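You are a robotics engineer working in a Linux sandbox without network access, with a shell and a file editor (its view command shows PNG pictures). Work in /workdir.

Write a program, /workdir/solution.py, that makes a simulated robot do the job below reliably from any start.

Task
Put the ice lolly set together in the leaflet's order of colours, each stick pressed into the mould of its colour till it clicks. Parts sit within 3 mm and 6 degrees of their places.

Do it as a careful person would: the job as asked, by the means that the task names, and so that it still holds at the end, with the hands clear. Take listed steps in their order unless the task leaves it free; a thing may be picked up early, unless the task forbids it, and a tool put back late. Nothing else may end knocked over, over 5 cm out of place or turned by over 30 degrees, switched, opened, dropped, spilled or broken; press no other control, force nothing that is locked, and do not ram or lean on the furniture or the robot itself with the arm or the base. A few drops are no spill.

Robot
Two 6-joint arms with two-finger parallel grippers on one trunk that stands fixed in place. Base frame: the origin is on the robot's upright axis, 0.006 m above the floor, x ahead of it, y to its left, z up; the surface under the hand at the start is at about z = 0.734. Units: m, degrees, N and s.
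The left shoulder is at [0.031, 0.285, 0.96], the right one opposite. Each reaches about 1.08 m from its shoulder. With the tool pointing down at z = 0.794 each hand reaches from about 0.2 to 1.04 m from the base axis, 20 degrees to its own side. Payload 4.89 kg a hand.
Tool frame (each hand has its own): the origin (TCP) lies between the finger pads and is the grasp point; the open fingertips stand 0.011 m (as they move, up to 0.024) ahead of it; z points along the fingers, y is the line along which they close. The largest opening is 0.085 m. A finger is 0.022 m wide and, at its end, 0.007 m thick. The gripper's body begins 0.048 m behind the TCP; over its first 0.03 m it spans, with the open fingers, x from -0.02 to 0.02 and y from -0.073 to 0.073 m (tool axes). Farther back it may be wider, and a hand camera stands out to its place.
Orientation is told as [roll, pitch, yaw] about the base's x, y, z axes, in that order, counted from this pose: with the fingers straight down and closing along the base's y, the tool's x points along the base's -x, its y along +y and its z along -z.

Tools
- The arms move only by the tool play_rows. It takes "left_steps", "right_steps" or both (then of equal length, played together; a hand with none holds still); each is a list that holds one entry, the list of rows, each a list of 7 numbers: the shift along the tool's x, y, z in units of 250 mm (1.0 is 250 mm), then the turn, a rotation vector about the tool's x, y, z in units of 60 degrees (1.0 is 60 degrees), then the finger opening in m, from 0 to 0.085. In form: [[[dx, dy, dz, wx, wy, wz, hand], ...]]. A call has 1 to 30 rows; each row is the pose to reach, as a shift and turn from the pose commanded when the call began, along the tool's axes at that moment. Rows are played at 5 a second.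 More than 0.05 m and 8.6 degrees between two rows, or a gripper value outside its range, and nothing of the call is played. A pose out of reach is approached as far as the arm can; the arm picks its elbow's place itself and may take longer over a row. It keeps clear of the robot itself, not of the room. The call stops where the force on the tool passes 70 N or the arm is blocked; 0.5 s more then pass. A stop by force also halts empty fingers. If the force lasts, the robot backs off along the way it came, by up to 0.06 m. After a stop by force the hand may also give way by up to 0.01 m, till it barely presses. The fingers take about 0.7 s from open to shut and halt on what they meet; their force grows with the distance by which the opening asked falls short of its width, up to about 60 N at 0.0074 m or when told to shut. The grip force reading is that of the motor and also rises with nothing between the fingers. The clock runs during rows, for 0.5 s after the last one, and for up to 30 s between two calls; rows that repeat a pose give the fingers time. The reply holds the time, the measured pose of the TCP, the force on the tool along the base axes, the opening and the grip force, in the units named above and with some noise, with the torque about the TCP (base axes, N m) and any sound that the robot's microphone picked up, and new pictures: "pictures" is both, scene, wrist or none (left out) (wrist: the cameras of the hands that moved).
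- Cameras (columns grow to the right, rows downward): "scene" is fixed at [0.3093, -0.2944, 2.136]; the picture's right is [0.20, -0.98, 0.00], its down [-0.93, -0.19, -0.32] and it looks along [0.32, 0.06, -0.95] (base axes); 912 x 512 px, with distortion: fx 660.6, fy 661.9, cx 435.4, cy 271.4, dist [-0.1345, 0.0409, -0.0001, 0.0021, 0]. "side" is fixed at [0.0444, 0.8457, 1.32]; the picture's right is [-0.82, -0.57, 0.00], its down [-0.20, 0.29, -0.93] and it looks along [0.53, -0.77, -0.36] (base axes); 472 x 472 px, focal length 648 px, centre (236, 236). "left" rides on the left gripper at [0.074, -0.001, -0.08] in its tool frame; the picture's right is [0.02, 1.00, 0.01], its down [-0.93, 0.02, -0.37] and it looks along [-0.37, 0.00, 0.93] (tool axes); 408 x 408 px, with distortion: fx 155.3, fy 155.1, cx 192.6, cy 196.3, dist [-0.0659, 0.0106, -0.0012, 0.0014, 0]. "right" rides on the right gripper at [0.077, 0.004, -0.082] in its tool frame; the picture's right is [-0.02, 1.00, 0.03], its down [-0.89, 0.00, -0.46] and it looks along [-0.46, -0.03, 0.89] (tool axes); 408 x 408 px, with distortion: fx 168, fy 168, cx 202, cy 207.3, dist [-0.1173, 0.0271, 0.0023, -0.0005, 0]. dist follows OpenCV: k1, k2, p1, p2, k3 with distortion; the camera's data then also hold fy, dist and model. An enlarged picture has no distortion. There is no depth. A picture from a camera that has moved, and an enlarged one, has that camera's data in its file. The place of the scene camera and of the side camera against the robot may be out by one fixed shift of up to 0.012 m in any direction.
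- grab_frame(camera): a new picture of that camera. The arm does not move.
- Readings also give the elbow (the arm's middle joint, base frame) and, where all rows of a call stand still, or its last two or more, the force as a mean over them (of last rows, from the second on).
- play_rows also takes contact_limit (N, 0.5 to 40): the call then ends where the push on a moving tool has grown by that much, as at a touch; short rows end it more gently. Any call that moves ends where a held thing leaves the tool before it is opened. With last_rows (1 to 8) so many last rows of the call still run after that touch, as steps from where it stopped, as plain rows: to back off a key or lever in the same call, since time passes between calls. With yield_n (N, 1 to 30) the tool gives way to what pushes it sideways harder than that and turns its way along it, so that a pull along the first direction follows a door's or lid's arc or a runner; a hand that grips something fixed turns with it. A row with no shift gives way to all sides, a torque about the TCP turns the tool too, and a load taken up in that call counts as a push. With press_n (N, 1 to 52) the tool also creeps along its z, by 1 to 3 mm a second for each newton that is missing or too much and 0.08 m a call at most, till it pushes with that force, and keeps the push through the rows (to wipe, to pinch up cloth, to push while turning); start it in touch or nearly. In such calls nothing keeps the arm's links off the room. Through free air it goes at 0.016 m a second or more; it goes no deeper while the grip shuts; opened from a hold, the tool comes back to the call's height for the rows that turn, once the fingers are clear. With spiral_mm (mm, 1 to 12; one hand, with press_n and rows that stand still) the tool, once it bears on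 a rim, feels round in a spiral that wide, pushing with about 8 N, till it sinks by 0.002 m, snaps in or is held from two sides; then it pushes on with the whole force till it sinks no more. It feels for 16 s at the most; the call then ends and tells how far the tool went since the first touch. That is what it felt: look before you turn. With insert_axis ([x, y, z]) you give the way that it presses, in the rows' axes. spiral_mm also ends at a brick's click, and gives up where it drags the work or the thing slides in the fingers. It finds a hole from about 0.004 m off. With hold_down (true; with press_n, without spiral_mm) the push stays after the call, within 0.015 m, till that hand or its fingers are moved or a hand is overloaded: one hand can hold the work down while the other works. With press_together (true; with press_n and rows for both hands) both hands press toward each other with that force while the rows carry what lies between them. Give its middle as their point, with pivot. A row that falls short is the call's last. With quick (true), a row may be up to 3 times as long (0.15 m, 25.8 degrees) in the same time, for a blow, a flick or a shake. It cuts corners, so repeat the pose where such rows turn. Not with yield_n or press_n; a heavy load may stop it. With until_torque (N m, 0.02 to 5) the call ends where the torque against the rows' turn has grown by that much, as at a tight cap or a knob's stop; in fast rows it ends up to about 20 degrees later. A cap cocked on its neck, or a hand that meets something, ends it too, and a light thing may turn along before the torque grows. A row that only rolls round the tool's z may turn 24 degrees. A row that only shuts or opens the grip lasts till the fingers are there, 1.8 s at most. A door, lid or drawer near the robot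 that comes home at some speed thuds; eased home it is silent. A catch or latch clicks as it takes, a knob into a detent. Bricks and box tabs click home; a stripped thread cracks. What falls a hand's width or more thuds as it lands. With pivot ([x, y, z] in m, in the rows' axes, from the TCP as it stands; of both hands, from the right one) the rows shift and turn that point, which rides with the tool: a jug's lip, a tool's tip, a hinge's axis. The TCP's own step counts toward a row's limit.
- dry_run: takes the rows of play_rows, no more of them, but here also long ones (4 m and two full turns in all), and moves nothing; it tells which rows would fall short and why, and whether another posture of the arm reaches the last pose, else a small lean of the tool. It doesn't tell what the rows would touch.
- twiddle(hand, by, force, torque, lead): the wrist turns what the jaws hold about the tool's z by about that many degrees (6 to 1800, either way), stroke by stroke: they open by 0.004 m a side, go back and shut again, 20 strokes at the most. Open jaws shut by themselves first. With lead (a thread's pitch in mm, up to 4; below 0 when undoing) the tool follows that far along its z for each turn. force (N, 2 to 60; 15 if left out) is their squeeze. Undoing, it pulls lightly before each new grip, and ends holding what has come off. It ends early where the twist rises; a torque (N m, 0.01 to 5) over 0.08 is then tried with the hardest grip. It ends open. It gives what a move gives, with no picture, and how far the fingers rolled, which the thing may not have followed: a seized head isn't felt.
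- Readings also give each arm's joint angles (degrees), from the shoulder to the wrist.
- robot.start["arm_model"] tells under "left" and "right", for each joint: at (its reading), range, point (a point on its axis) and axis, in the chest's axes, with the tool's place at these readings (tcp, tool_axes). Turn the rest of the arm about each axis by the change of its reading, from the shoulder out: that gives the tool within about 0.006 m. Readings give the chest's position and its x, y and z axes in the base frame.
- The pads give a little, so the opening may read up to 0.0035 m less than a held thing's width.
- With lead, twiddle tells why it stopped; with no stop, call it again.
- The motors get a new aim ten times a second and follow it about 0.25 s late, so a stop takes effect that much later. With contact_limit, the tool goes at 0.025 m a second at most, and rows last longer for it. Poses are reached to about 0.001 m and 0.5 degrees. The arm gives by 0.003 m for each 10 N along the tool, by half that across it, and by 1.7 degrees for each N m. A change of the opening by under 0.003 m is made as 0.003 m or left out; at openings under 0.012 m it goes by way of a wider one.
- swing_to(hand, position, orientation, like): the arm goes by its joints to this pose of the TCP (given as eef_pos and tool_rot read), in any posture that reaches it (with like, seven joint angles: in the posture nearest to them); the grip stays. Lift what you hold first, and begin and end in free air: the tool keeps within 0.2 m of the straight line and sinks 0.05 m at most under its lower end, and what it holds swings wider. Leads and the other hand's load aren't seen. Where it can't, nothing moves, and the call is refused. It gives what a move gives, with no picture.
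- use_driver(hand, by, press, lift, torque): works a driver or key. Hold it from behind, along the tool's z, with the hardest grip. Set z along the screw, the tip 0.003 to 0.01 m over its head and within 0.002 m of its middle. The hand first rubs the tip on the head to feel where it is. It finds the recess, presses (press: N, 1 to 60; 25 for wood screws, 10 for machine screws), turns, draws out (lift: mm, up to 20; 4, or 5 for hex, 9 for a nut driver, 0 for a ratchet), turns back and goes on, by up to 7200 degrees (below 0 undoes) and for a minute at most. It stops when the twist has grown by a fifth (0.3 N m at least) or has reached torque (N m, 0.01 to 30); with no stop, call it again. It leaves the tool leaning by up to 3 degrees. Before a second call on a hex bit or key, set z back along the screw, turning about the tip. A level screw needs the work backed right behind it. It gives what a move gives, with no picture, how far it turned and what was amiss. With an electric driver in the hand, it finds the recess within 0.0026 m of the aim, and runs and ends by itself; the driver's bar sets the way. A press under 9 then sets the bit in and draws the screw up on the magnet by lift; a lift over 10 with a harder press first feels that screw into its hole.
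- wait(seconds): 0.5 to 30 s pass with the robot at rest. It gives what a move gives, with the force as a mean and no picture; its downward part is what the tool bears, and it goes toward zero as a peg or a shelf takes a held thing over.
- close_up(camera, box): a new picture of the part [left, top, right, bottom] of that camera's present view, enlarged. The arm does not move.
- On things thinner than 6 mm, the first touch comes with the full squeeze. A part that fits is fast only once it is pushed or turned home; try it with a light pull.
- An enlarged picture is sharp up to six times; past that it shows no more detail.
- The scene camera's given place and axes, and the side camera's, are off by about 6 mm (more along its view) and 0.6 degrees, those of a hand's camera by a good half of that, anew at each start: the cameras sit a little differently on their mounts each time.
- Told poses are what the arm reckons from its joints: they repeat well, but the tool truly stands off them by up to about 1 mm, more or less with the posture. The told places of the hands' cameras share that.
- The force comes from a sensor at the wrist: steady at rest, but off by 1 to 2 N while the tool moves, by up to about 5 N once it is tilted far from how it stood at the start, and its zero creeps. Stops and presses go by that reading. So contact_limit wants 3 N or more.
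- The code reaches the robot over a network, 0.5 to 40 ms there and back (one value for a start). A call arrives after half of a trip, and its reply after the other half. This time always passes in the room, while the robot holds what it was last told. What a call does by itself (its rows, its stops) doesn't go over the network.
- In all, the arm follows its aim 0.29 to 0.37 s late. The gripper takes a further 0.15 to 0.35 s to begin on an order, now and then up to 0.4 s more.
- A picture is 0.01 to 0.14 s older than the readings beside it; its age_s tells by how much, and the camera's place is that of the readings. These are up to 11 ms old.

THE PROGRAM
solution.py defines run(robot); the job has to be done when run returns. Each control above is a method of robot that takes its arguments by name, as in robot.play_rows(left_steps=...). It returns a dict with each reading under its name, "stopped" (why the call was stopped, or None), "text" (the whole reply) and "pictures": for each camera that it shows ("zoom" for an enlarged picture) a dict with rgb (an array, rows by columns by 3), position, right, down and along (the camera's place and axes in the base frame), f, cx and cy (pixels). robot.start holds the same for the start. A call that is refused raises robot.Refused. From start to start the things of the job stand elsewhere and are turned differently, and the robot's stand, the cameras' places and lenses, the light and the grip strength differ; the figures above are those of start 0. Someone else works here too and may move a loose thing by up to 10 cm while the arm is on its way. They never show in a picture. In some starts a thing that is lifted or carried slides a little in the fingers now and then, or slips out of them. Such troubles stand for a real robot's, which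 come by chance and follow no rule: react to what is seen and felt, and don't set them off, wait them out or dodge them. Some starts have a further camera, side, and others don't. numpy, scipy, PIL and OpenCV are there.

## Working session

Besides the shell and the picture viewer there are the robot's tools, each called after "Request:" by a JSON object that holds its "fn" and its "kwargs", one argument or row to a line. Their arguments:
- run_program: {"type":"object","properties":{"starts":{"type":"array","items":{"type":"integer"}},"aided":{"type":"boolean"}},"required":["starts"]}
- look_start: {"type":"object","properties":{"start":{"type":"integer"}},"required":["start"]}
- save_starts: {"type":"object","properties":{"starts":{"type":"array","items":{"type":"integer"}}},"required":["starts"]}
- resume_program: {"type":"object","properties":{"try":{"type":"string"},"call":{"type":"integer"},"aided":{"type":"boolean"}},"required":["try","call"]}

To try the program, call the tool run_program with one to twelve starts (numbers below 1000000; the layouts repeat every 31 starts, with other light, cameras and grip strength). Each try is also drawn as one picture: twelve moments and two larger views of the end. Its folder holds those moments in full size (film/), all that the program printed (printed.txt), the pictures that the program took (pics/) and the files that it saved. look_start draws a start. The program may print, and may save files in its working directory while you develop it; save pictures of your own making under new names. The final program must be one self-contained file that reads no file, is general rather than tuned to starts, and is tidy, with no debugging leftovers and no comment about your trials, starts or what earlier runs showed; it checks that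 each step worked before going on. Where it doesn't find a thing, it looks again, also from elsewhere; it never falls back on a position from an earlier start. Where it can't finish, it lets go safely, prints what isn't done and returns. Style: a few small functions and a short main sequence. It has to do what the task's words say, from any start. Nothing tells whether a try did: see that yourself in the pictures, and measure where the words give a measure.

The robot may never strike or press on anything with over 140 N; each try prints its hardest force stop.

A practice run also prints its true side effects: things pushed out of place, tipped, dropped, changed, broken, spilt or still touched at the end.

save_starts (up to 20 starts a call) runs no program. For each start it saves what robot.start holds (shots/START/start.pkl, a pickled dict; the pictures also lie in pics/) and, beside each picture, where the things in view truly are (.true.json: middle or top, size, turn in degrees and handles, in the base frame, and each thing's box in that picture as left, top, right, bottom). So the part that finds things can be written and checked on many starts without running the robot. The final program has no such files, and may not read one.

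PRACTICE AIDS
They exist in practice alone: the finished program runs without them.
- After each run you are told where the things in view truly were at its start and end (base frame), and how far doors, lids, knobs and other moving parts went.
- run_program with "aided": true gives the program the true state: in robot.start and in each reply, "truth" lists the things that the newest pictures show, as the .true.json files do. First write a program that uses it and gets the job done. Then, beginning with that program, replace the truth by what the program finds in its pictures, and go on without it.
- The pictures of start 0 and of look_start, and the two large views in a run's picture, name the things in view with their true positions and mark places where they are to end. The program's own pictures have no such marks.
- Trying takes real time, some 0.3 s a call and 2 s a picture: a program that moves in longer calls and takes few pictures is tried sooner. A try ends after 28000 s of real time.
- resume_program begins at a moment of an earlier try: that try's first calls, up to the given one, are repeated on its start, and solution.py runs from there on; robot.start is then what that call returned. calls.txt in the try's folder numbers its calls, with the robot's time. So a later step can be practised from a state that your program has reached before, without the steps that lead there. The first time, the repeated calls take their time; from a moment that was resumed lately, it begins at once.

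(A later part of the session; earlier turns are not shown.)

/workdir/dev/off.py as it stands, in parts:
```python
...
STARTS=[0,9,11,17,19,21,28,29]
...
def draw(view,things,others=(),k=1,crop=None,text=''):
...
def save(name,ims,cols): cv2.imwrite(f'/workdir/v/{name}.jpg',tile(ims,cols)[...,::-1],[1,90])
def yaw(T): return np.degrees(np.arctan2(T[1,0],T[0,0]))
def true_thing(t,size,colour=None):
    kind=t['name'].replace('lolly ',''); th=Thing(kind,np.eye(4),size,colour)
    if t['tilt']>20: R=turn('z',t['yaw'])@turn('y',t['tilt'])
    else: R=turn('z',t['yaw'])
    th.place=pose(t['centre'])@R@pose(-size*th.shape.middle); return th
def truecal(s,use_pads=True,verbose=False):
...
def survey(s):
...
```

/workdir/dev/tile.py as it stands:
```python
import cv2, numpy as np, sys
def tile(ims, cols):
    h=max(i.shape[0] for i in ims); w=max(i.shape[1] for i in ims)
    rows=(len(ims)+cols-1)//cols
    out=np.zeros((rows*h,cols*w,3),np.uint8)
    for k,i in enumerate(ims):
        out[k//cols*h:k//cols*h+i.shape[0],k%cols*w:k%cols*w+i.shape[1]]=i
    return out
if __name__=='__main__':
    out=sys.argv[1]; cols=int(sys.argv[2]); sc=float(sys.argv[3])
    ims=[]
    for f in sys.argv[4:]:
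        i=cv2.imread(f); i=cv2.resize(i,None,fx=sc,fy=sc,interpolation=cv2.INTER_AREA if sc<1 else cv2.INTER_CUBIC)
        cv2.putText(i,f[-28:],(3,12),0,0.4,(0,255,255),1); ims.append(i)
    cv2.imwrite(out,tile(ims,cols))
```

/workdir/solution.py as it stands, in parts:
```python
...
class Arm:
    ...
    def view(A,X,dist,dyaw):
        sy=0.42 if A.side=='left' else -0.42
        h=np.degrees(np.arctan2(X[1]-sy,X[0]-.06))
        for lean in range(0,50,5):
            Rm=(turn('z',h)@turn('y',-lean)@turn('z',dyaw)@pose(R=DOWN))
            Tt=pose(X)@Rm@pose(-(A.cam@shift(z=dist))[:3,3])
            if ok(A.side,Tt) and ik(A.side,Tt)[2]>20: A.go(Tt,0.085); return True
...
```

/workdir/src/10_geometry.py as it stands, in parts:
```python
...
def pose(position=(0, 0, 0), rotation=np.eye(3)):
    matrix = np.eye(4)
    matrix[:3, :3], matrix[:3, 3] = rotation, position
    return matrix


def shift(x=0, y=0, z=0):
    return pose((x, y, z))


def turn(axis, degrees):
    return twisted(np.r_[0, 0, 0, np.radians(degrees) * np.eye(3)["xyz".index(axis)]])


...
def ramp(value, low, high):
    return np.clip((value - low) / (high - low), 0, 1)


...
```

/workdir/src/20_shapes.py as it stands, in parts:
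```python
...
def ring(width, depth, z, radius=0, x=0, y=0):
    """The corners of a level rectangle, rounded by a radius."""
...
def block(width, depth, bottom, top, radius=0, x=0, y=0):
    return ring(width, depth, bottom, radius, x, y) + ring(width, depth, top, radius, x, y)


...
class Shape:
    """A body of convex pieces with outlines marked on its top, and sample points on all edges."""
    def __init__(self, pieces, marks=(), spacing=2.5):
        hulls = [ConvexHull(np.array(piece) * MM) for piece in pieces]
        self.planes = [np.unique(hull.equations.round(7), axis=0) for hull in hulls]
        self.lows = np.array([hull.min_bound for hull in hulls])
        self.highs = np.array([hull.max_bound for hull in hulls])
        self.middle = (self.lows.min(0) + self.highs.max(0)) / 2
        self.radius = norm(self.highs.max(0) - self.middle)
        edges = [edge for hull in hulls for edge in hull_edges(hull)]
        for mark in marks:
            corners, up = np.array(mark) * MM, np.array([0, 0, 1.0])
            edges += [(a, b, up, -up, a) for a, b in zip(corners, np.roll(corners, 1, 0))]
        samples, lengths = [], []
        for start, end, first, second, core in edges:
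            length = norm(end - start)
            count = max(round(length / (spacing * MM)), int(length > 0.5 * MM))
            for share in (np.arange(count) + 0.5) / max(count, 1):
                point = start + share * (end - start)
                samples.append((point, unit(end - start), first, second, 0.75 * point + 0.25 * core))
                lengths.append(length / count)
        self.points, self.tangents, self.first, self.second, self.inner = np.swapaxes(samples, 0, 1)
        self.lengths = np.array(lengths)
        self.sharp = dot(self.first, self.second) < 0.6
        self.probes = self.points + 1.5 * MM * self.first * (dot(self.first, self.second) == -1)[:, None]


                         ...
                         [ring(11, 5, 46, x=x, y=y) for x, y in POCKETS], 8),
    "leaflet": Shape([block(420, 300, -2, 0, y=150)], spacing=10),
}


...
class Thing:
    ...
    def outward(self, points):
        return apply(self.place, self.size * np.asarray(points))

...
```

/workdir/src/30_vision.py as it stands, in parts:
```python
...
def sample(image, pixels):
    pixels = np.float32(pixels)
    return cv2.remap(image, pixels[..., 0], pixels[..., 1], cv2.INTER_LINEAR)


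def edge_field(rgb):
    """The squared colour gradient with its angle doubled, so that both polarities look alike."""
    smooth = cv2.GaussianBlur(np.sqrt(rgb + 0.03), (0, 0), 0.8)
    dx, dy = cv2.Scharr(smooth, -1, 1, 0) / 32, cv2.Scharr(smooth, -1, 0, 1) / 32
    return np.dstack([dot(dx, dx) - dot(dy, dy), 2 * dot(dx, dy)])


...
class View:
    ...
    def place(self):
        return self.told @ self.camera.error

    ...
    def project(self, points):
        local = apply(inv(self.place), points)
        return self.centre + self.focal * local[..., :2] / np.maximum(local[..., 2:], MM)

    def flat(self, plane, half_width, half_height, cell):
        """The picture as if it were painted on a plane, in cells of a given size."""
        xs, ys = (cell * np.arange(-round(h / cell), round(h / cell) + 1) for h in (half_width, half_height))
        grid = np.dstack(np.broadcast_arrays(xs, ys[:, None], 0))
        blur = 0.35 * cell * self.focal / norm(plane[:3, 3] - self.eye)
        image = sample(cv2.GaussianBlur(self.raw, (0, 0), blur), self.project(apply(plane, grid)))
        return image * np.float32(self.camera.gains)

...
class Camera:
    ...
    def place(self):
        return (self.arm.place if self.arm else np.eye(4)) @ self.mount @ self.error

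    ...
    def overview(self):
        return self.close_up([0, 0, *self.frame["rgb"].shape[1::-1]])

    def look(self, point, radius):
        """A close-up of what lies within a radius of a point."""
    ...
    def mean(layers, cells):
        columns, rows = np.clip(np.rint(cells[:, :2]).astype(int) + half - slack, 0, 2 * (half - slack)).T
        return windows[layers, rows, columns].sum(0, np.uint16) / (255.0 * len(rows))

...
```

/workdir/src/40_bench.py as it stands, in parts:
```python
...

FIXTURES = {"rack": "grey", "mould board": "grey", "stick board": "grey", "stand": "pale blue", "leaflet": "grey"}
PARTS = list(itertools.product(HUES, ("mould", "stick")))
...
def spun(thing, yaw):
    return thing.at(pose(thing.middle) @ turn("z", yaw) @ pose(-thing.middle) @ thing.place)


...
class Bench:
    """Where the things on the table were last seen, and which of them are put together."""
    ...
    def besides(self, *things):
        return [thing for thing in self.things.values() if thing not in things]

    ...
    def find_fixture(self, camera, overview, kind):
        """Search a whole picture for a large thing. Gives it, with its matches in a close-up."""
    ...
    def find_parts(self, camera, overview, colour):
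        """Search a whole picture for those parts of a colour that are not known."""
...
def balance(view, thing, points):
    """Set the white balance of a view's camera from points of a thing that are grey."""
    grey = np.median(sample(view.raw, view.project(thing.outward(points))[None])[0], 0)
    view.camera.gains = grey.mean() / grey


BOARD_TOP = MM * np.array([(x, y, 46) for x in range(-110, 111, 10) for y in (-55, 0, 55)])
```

View /workdir/v/a.jpg

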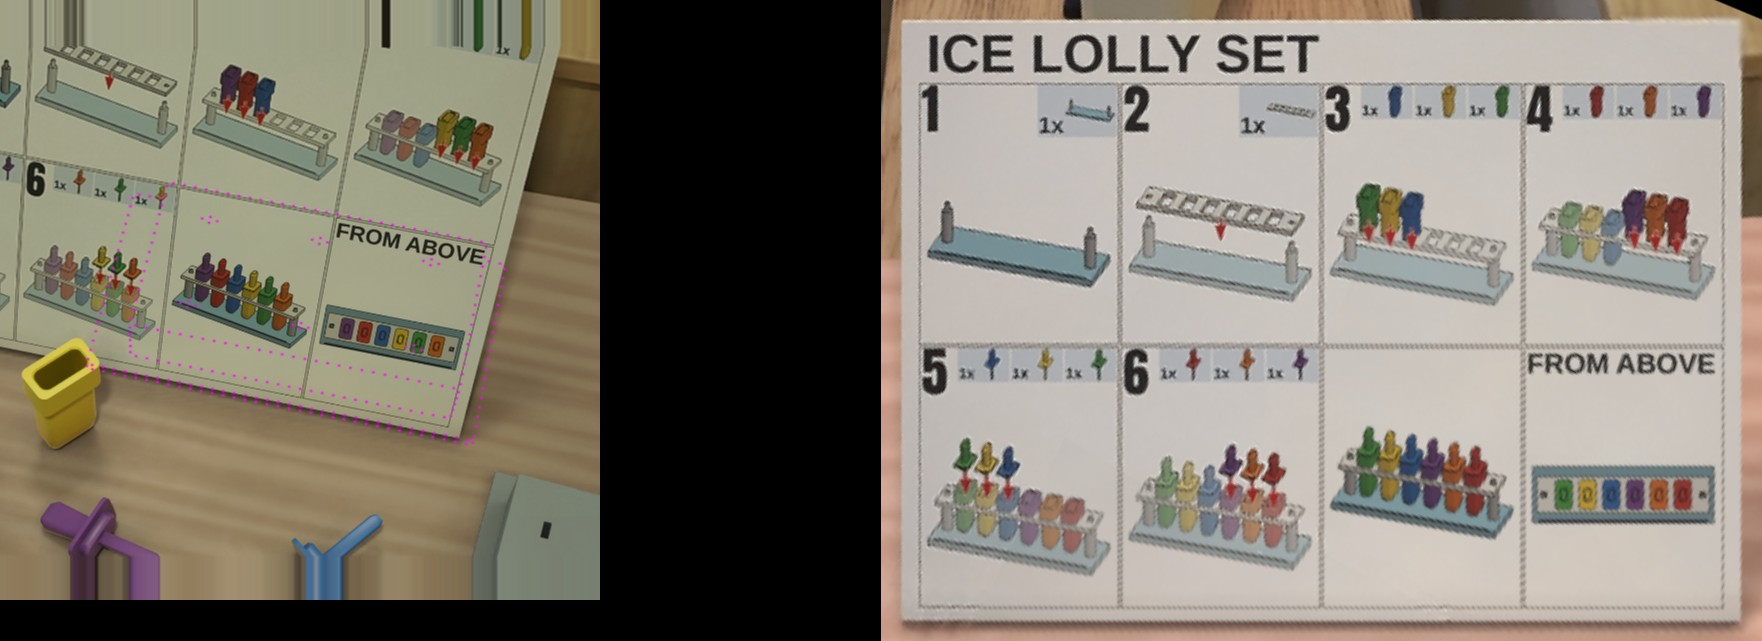

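```bash
cd /workdir && python3 - <<'E'
p='src/20_shapes.py'; s=open(p).read()
s=s.replace('''Shape([block(420, 300, -2, 0, y=150)], spacing=10),''','''Shape([block(420, 300, -2, 0, y=150)],
                     [ring(402, 261, 0, y=137), [(-201, 137, 0), (201, 137, 0)]]
                     + [[(x, 7, 0), (x, 268, 0)] for x in (-100.5, 0, 100.5)], 12),''')
s=s.replace('''            edges += [(a, b, up, -up, a) for a, b in zip(corners, np.roll(corners, 1, 0))]''','''            sides = zip(corners, np.roll(corners, 1, 0)) if len(corners) > 2 else [corners]
            edges += [(start, end, up, -up, start) for start, end in sides]''')
open(p,'w').write(s)
p='src/40_bench.py'; s=open(p).read()
s=s.replace('''"stick board": "grey", "stand": "pale blue", "leaflet": "grey"}''','''"leaflet": "grey", "stand": "pale blue", "stick board": "grey"}''')
s=s.rstrip()+'''


def facing(view, stand):
    """The stand, turned so that the side with the dark stripe and lettering is its front."""
    print_area = MM * np.array([(x, y, 14) for x in range(-42, 43, 2) for y in (-43, -38, -36, -34)])

    def darkness(candidate):
        return -sample(view.raw, view.project(candidate.outward(print_area))[None]).mean()
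    return max([stand, spun(stand, 180)], key=darkness)


def read_order(camera, leaflet):
    """The colours from left to right in the leaflet's view from above, or None."""
    cell = 0.5 * MM
    panel = leaflet.place @ shift(0.151 * leaflet.size, 0.063 * leaflet.size)
    image = camera.look(panel[:3, 3], 0.08).flat(panel, 0.06 * leaflet.size, 0.03, cell * leaflet.size)
    image = cv2.blur(image / np.median(image, (0, 1)), (10, 20))
    hue, saturation, _ = cv2.split(cv2.cvtColor(image, cv2.COLOR_RGB2HSV))
    columns = np.arange(30, 90)[:, None] + round(12 * MM / cell) * np.arange(6)
    vivid = saturation[:, columns].mean(2)
    row, first = np.unravel_index(vivid.argmax(), vivid.shape)
    off = abs((hue[row, columns[first], None] - list(HUES.values()) + 180) % 360 - 180)
    patches, colours = linear_sum_assignment(off ** 2)
    print("hues", hue[row, columns[first]], saturation[row, columns[first]], row, first)  #DBG
    if off[patches, colours].max() < 30 and saturation[row, columns[first]].min() > 0.25:
        return [list(HUES)[k] for k in colours]
    return None


'''
open(p,'w').write(s)
E
cat > /tmp/a.py <<'E'
exec(open('dev/off.py').read())
import io,contextlib
ims=[]
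for s in STARTS[int(sys.argv[1])::2]:
    with contextlib.redirect_stdout(io.StringIO()) as f:
        D,cams,stand,rack,_,_,_=truecal(s,True)
        cam=cams['scene']; B=Bench(stand.place[2,3]); ov=cam.overview(); V={}
        for kind in FIXTURES:
            t,m=B.find_fixture(cam,ov,kind)
            if t: B.things[kind]=t; B.size=stand.size; V[kind]=m[0].view
            if kind=='mould board' and t: balance(m[0].view,t,BOARD_TOP)
    print(s,' | '.join(f.getvalue().split('\n')[1:]))
    print(read_order(cam,B.things['leaflet']),round(yaw(facing(V['stand'],B.things['stand']).place)-yaw(stand.place)))
    t0=time.time(); n=cam.robot.n
    with contextlib.redirect_stdout(io.StringIO()) as f:
        for c in list(HUES)[::-1]: B.find_parts(cam,ov,c)
    out=[]
    for c,k in PARTS:
        p=B.things.get(f'{c} {k}')
        if not p: out.append(f'MISSING {c} {k}'); print([l for l in f.getvalue().split('\n') if c in l]); continue
        t=min((t for t in D['truth'] if t['name']=='lolly '+k),key=lambda t:norm(t['centre']-p.middle)); q=true_thing(t,B.size)
        e=norm(t['centre']-p.middle)*1000; a=np.degrees(np.arccos(q.place[:3,2]@p.place[:3,2]))
        out.append('%.2f/%.0f/%.0f'%(p.seen[1],e,a))
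        if e>5 or a>5 or p.seen[1]<.7: ims.append(draw(p.seen[0],[p],B.besides(p),crop=330,text=f'{s} {p} '+out[-1]+f" t{t['tilt']}"))
    print('  ',*out,'looks',cam.robot.n-n,'%.0fs'%(time.time()-t0))
save('p'+sys.argv[1],ims,6)
E
rm -f v/*.jpg; export OMP_NUM_THREADS=1; (python3 /tmp/a.py 0 > /tmp/o1 &  python3 /tmp/a.py 1 ; wait; cat /tmp/o1); python3 dev/tile.py v/a.jpg 1 1 v/p0.jpg v/p1.jpg
```

```text
9 rack 1.33 0.87 0.967 | mould board 1.12 0.8 0.966 | leaflet 1.19 0.74 1.004 | stand 1.14 0.72 0.967 | stick board 1.15 0.74 0.973 | 
hues [113.93  46.27 216.31 283.46  20.97   2.38] [0.43 0.64 0.56 0.38 0.67 0.61] 57 34
['green', 'yellow', 'blue', 'purple', 'orange', 'red'] 0
   0.76/4/0 0.82/2/0 0.84/1/0 0.80/2/0 0.84/5/0 0.65/2/35 0.83/4/0 0.76/3/84 0.76/4/0 0.83/2/0 0.73/2/90 0.87/4/0 looks 24 26s
17 rack 1.29 0.98 0.982 | mould board 1.11 0.77 0.985 | leaflet 1.15 0.7 1.008 | stand 1.12 0.63 0.973 | stick board 1.1 0.69 0.985 | 
hues [284.91   7.14 218.72  48.25 116.1   24.23] [0.43 0.72 0.62 0.74 0.48 0.79] 60 29
['purple', 'red', 'blue', 'yellow', 'green', 'orange'] 0
   0.83/2/1 0.85/2/0 0.85/0/1 0.87/2/0 0.89/4/0 0.89/1/0 0.82/4/0 0.81/3/1 0.82/3/173 0.83/2/0 0.85/1/0 0.87/4/0 looks 12 14s
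21 rack 1.34 0.88 1.052 | mould board 1.07 0.76 1.047 | leaflet 1.22 0.72 1.004 | stand 1.15 0.89 1.049 | stick board 1.17 0.76 1.048 | 
hues [ 48.92 117.79 218.92 284.77   7.44  24.98] [0.68 0.43 0.57 0.38 0.67 0.73] 59 34
['yellow', 'green', 'blue', 'purple', 'red', 'orange'] 0
   0.87/0/1 0.81/2/0 0.85/0/0 0.90/2/0 0.85/5/0 0.90/1/29 0.81/3/1 0.90/1/0 0.79/1/0 0.82/3/0 0.86/1/0 0.84/1/24 looks 12 13s
29 rack 1.32 0.96 1.015 | mould board 1.17 0.78 1.015 | leaflet 1.19 0.69 1.005 | stand 1.15 0.74 1.015 | stick board 1.18 0.77 1.017 | 
hues [283.21   8.31 219.58  49.23 117.57  24.75] [0.44 0.74 0.64 0.75 0.49 0.8 ] 62 29
['purple', 'red', 'blue', 'yellow', 'green', 'orange'] 0
['   yellow [ 0.95 -0.29  0.75] yellow mould 0.61', '   yellow [ 0.96 -0.19  0.75] yellow mould 0.33', '   yellow [0.84 0.03 0.75] yellow mould 0.42', '   yellow [0.72 0.32 0.75] yellow stick 0.17', '   yellow [0.78 0.49 0.75] yellow mould 0.18', '   yellow [0.66 0.12 0.75] yellow stick 0.4', '   yellow [ 0.96 -0.13  0.75] yellow mould 0.31', '   yellow [0.8  0.05 0.75] yellow mould 0.35', '   yellow [0.98 0.07 0.75] yellow mould 0.68', '   yellow [0.76 0.31 0.75] yellow stick 0.39', '   yellow [0.98 0.11 0.75] yellow mould 0.44', '   yellow [ 0.9  -0.14  0.75] yellow mould 0.33']
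   0.84/3/1 0.82/1/1 0.84/1/0 0.83/3/0 0.68/44/86 MISSING yellow stick 0.84/4/0 0.89/1/31 0.79/3/172 0.92/4/0 0.83/1/0 0.76/3/1 looks 22 33s
0 rack 1.31 0.96 0.947 | mould board 1.08 0.7 0.948 | leaflet 1.19 0.71 1.004 | stand 1.21 0.82 0.951 | stick board 1.22 0.77 0.949 | 
hues [112.73  47.08 215.95 279.88  21.24   1.34] [0.56 0.79 0.66 0.47 0.79 0.7 ] 58 35
['green', 'yellow', 'blue', 'purple', 'orange', 'red'] 0
   0.84/2/0 0.88/1/1 0.87/1/0 0.87/2/1 0.90/3/172 0.90/2/0 0.79/4/0 0.85/3/0 0.85/4/0 0.86/4/1 0.86/1/0 0.87/3/0 looks 13 15s
11 rack 1.34 0.97 1.04 | mould board 1.17 0.79 1.036 | leaflet 1.08 0.7 1.002 | stand 1.12 0.92 1.038 | stick board 1.15 0.79 1.047 | 
hues [ 42.05  14.48 210.96 351.59 108.61 276.15] [0.61 0.6  0.56 0.6  0.47 0.39] 54 32
['yellow', 'orange', 'blue', 'red', 'green', 'purple'] 0
   0.84/4/0 0.90/1/0 0.83/2/1 0.85/2/0 0.79/4/0 0.90/2/0 0.77/3/0 0.84/0/32 0.73/4/1 0.72/13/5 0.83/1/1 0.61/4/7 looks 13 18s
19 rack 1.28 0.95 1.048 | mould board 1.08 0.69 1.047 | leaflet 1.15 0.73 1.008 | stand 1.06 0.63 1.037 | stick board 1.14 0.75 1.051 | 
hues [280.83  47.87 217.02 112.43   3.22  22.67] [0.47 0.83 0.66 0.57 0.73 0.83] 64 34
['purple', 'yellow', 'blue', 'green', 'red', 'orange'] 0
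['   orange [0.86 0.49 0.76] orange mould 0.85', '   orange [ 0.9  -0.06  0.76] orange stick 0.0', '   orange [1.   0.47 0.76] orange stick 0.3', '   orange [1.01 0.54 0.76] orange stick 0.29', '   orange [1.22 0.55 0.76] orange stick 0.3', '   orange [0.86 0.71 0.76] orange stick 0.25', '   orange [1.02 0.5  0.76] orange stick 0.27', '   orange [0.9  0.6  0.76] orange stick 0.27', '   orange [0.98 0.51 0.76] orange stick 0.21', '   orange [1.21 0.59 0.76] orange stick 0.11', '   orange [0.78 0.74 0.76] orange stick 0.33', '   orange [1.24 0.96 0.76] orange stick 0.23']
   0.86/2/1 0.86/1/0 0.85/1/1 MISSING orange stick 0.85/5/0 0.89/3/70 0.82/1/0 0.71/2/43 0.86/1/1 0.91/1/27 0.88/3/171 0.85/2/30 looks 22 23s
28 rack 1.3 0.87 1.051 | mould board 1.1 0.75 1.048 | leaflet 1.18 0.68 1.004 | stand 1.13 0.73 1.047 | stick board 1.1 0.7 1.059 | 
hues [ 42.93 108.95 212.8   14.85 353.13 278.04] [0.64 0.5  0.59 0.64 0.63 0.42] 62 34
['yellow', 'green', 'blue', 'orange', 'red', 'purple'] 0
   0.83/2/89 0.83/2/0 0.84/2/0 0.77/4/0 0.76/2/0 0.85/4/0 0.77/1/1 0.80/3/1 0.80/1/0 0.88/2/0 0.80/1/0 0.90/2/1 looks 12 20s
```

View /workdir/v/a.jpg

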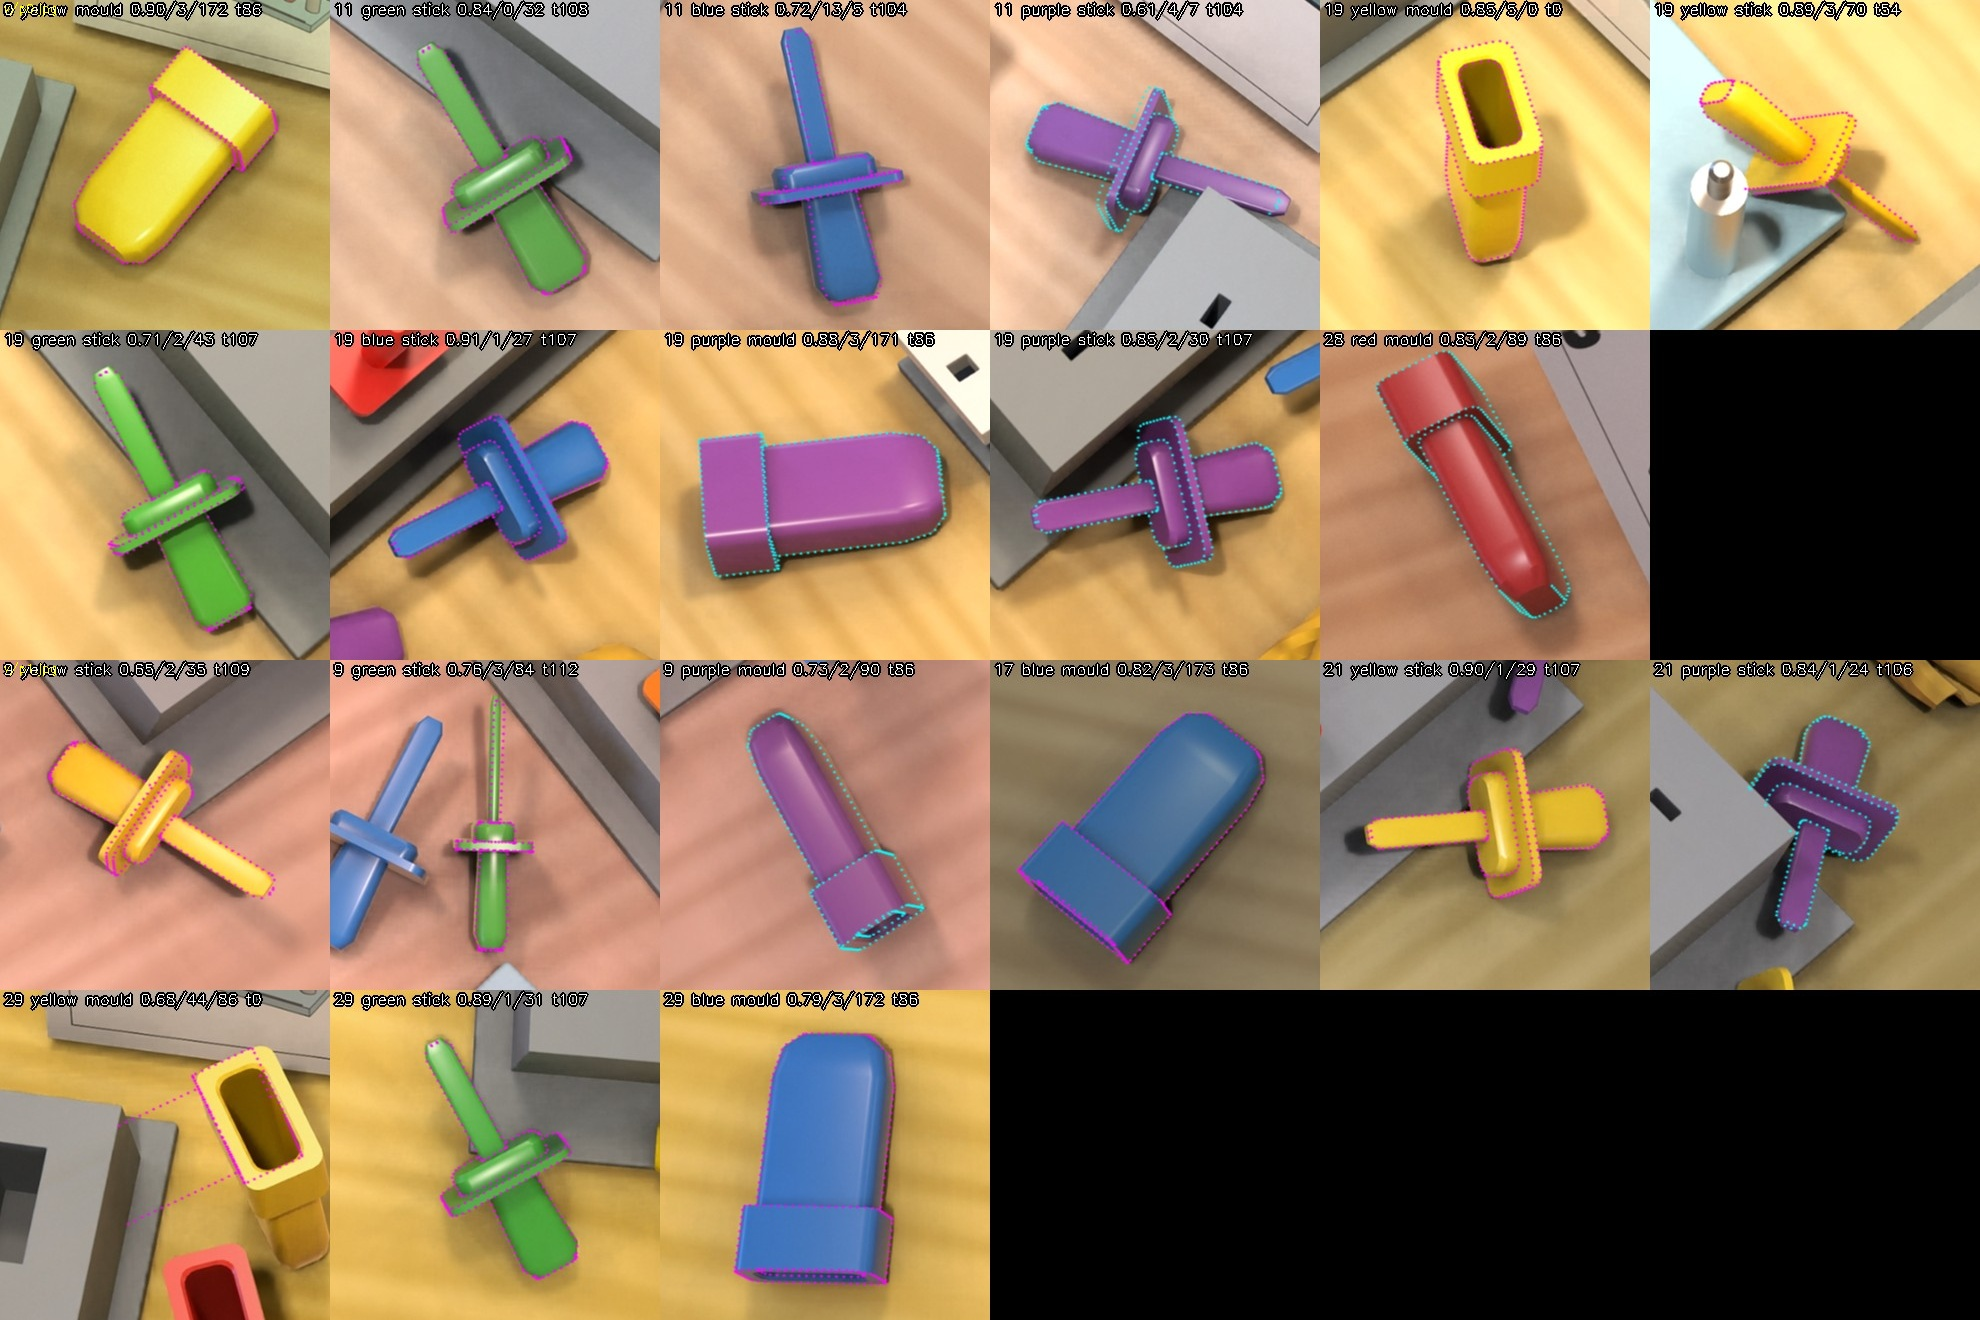

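```bash
cd /workdir && cat > /tmp/b.py <<'E'
exec(open('dev/off.py').read())
import io,contextlib
ims=[]
for s in (19,29,11):
    with contextlib.redirect_stdout(io.StringIO()) as f: D,cam,ov,B,V=survey(s)
    c=B.things['stand'].middle
    im=ov.flat(pose((.82,c[1],.76))@turn('z',-90)@turn('x',180),.62,.26,.002)
    h,sa,v=cv2.split(cv2.cvtColor(im,cv2.COLOR_RGB2HSV))
    e=np.sqrt(norm(edge_field(im),axis=2))
    ims+=[np.uint8(255*np.clip(im,0,1)),cv2.applyColorMap(np.uint8(255*sa),cv2.COLORMAP_TURBO)[...,::-1],cv2.applyColorMap(np.uint8(255*ramp((h+180)%360-180,-15,60)),cv2.COLORMAP_TURBO)[...,::-1]]
save('a',ims,3)
E
rm -f v/*.jpg; python3 /tmp/b.py
```

```text
(no output)
```

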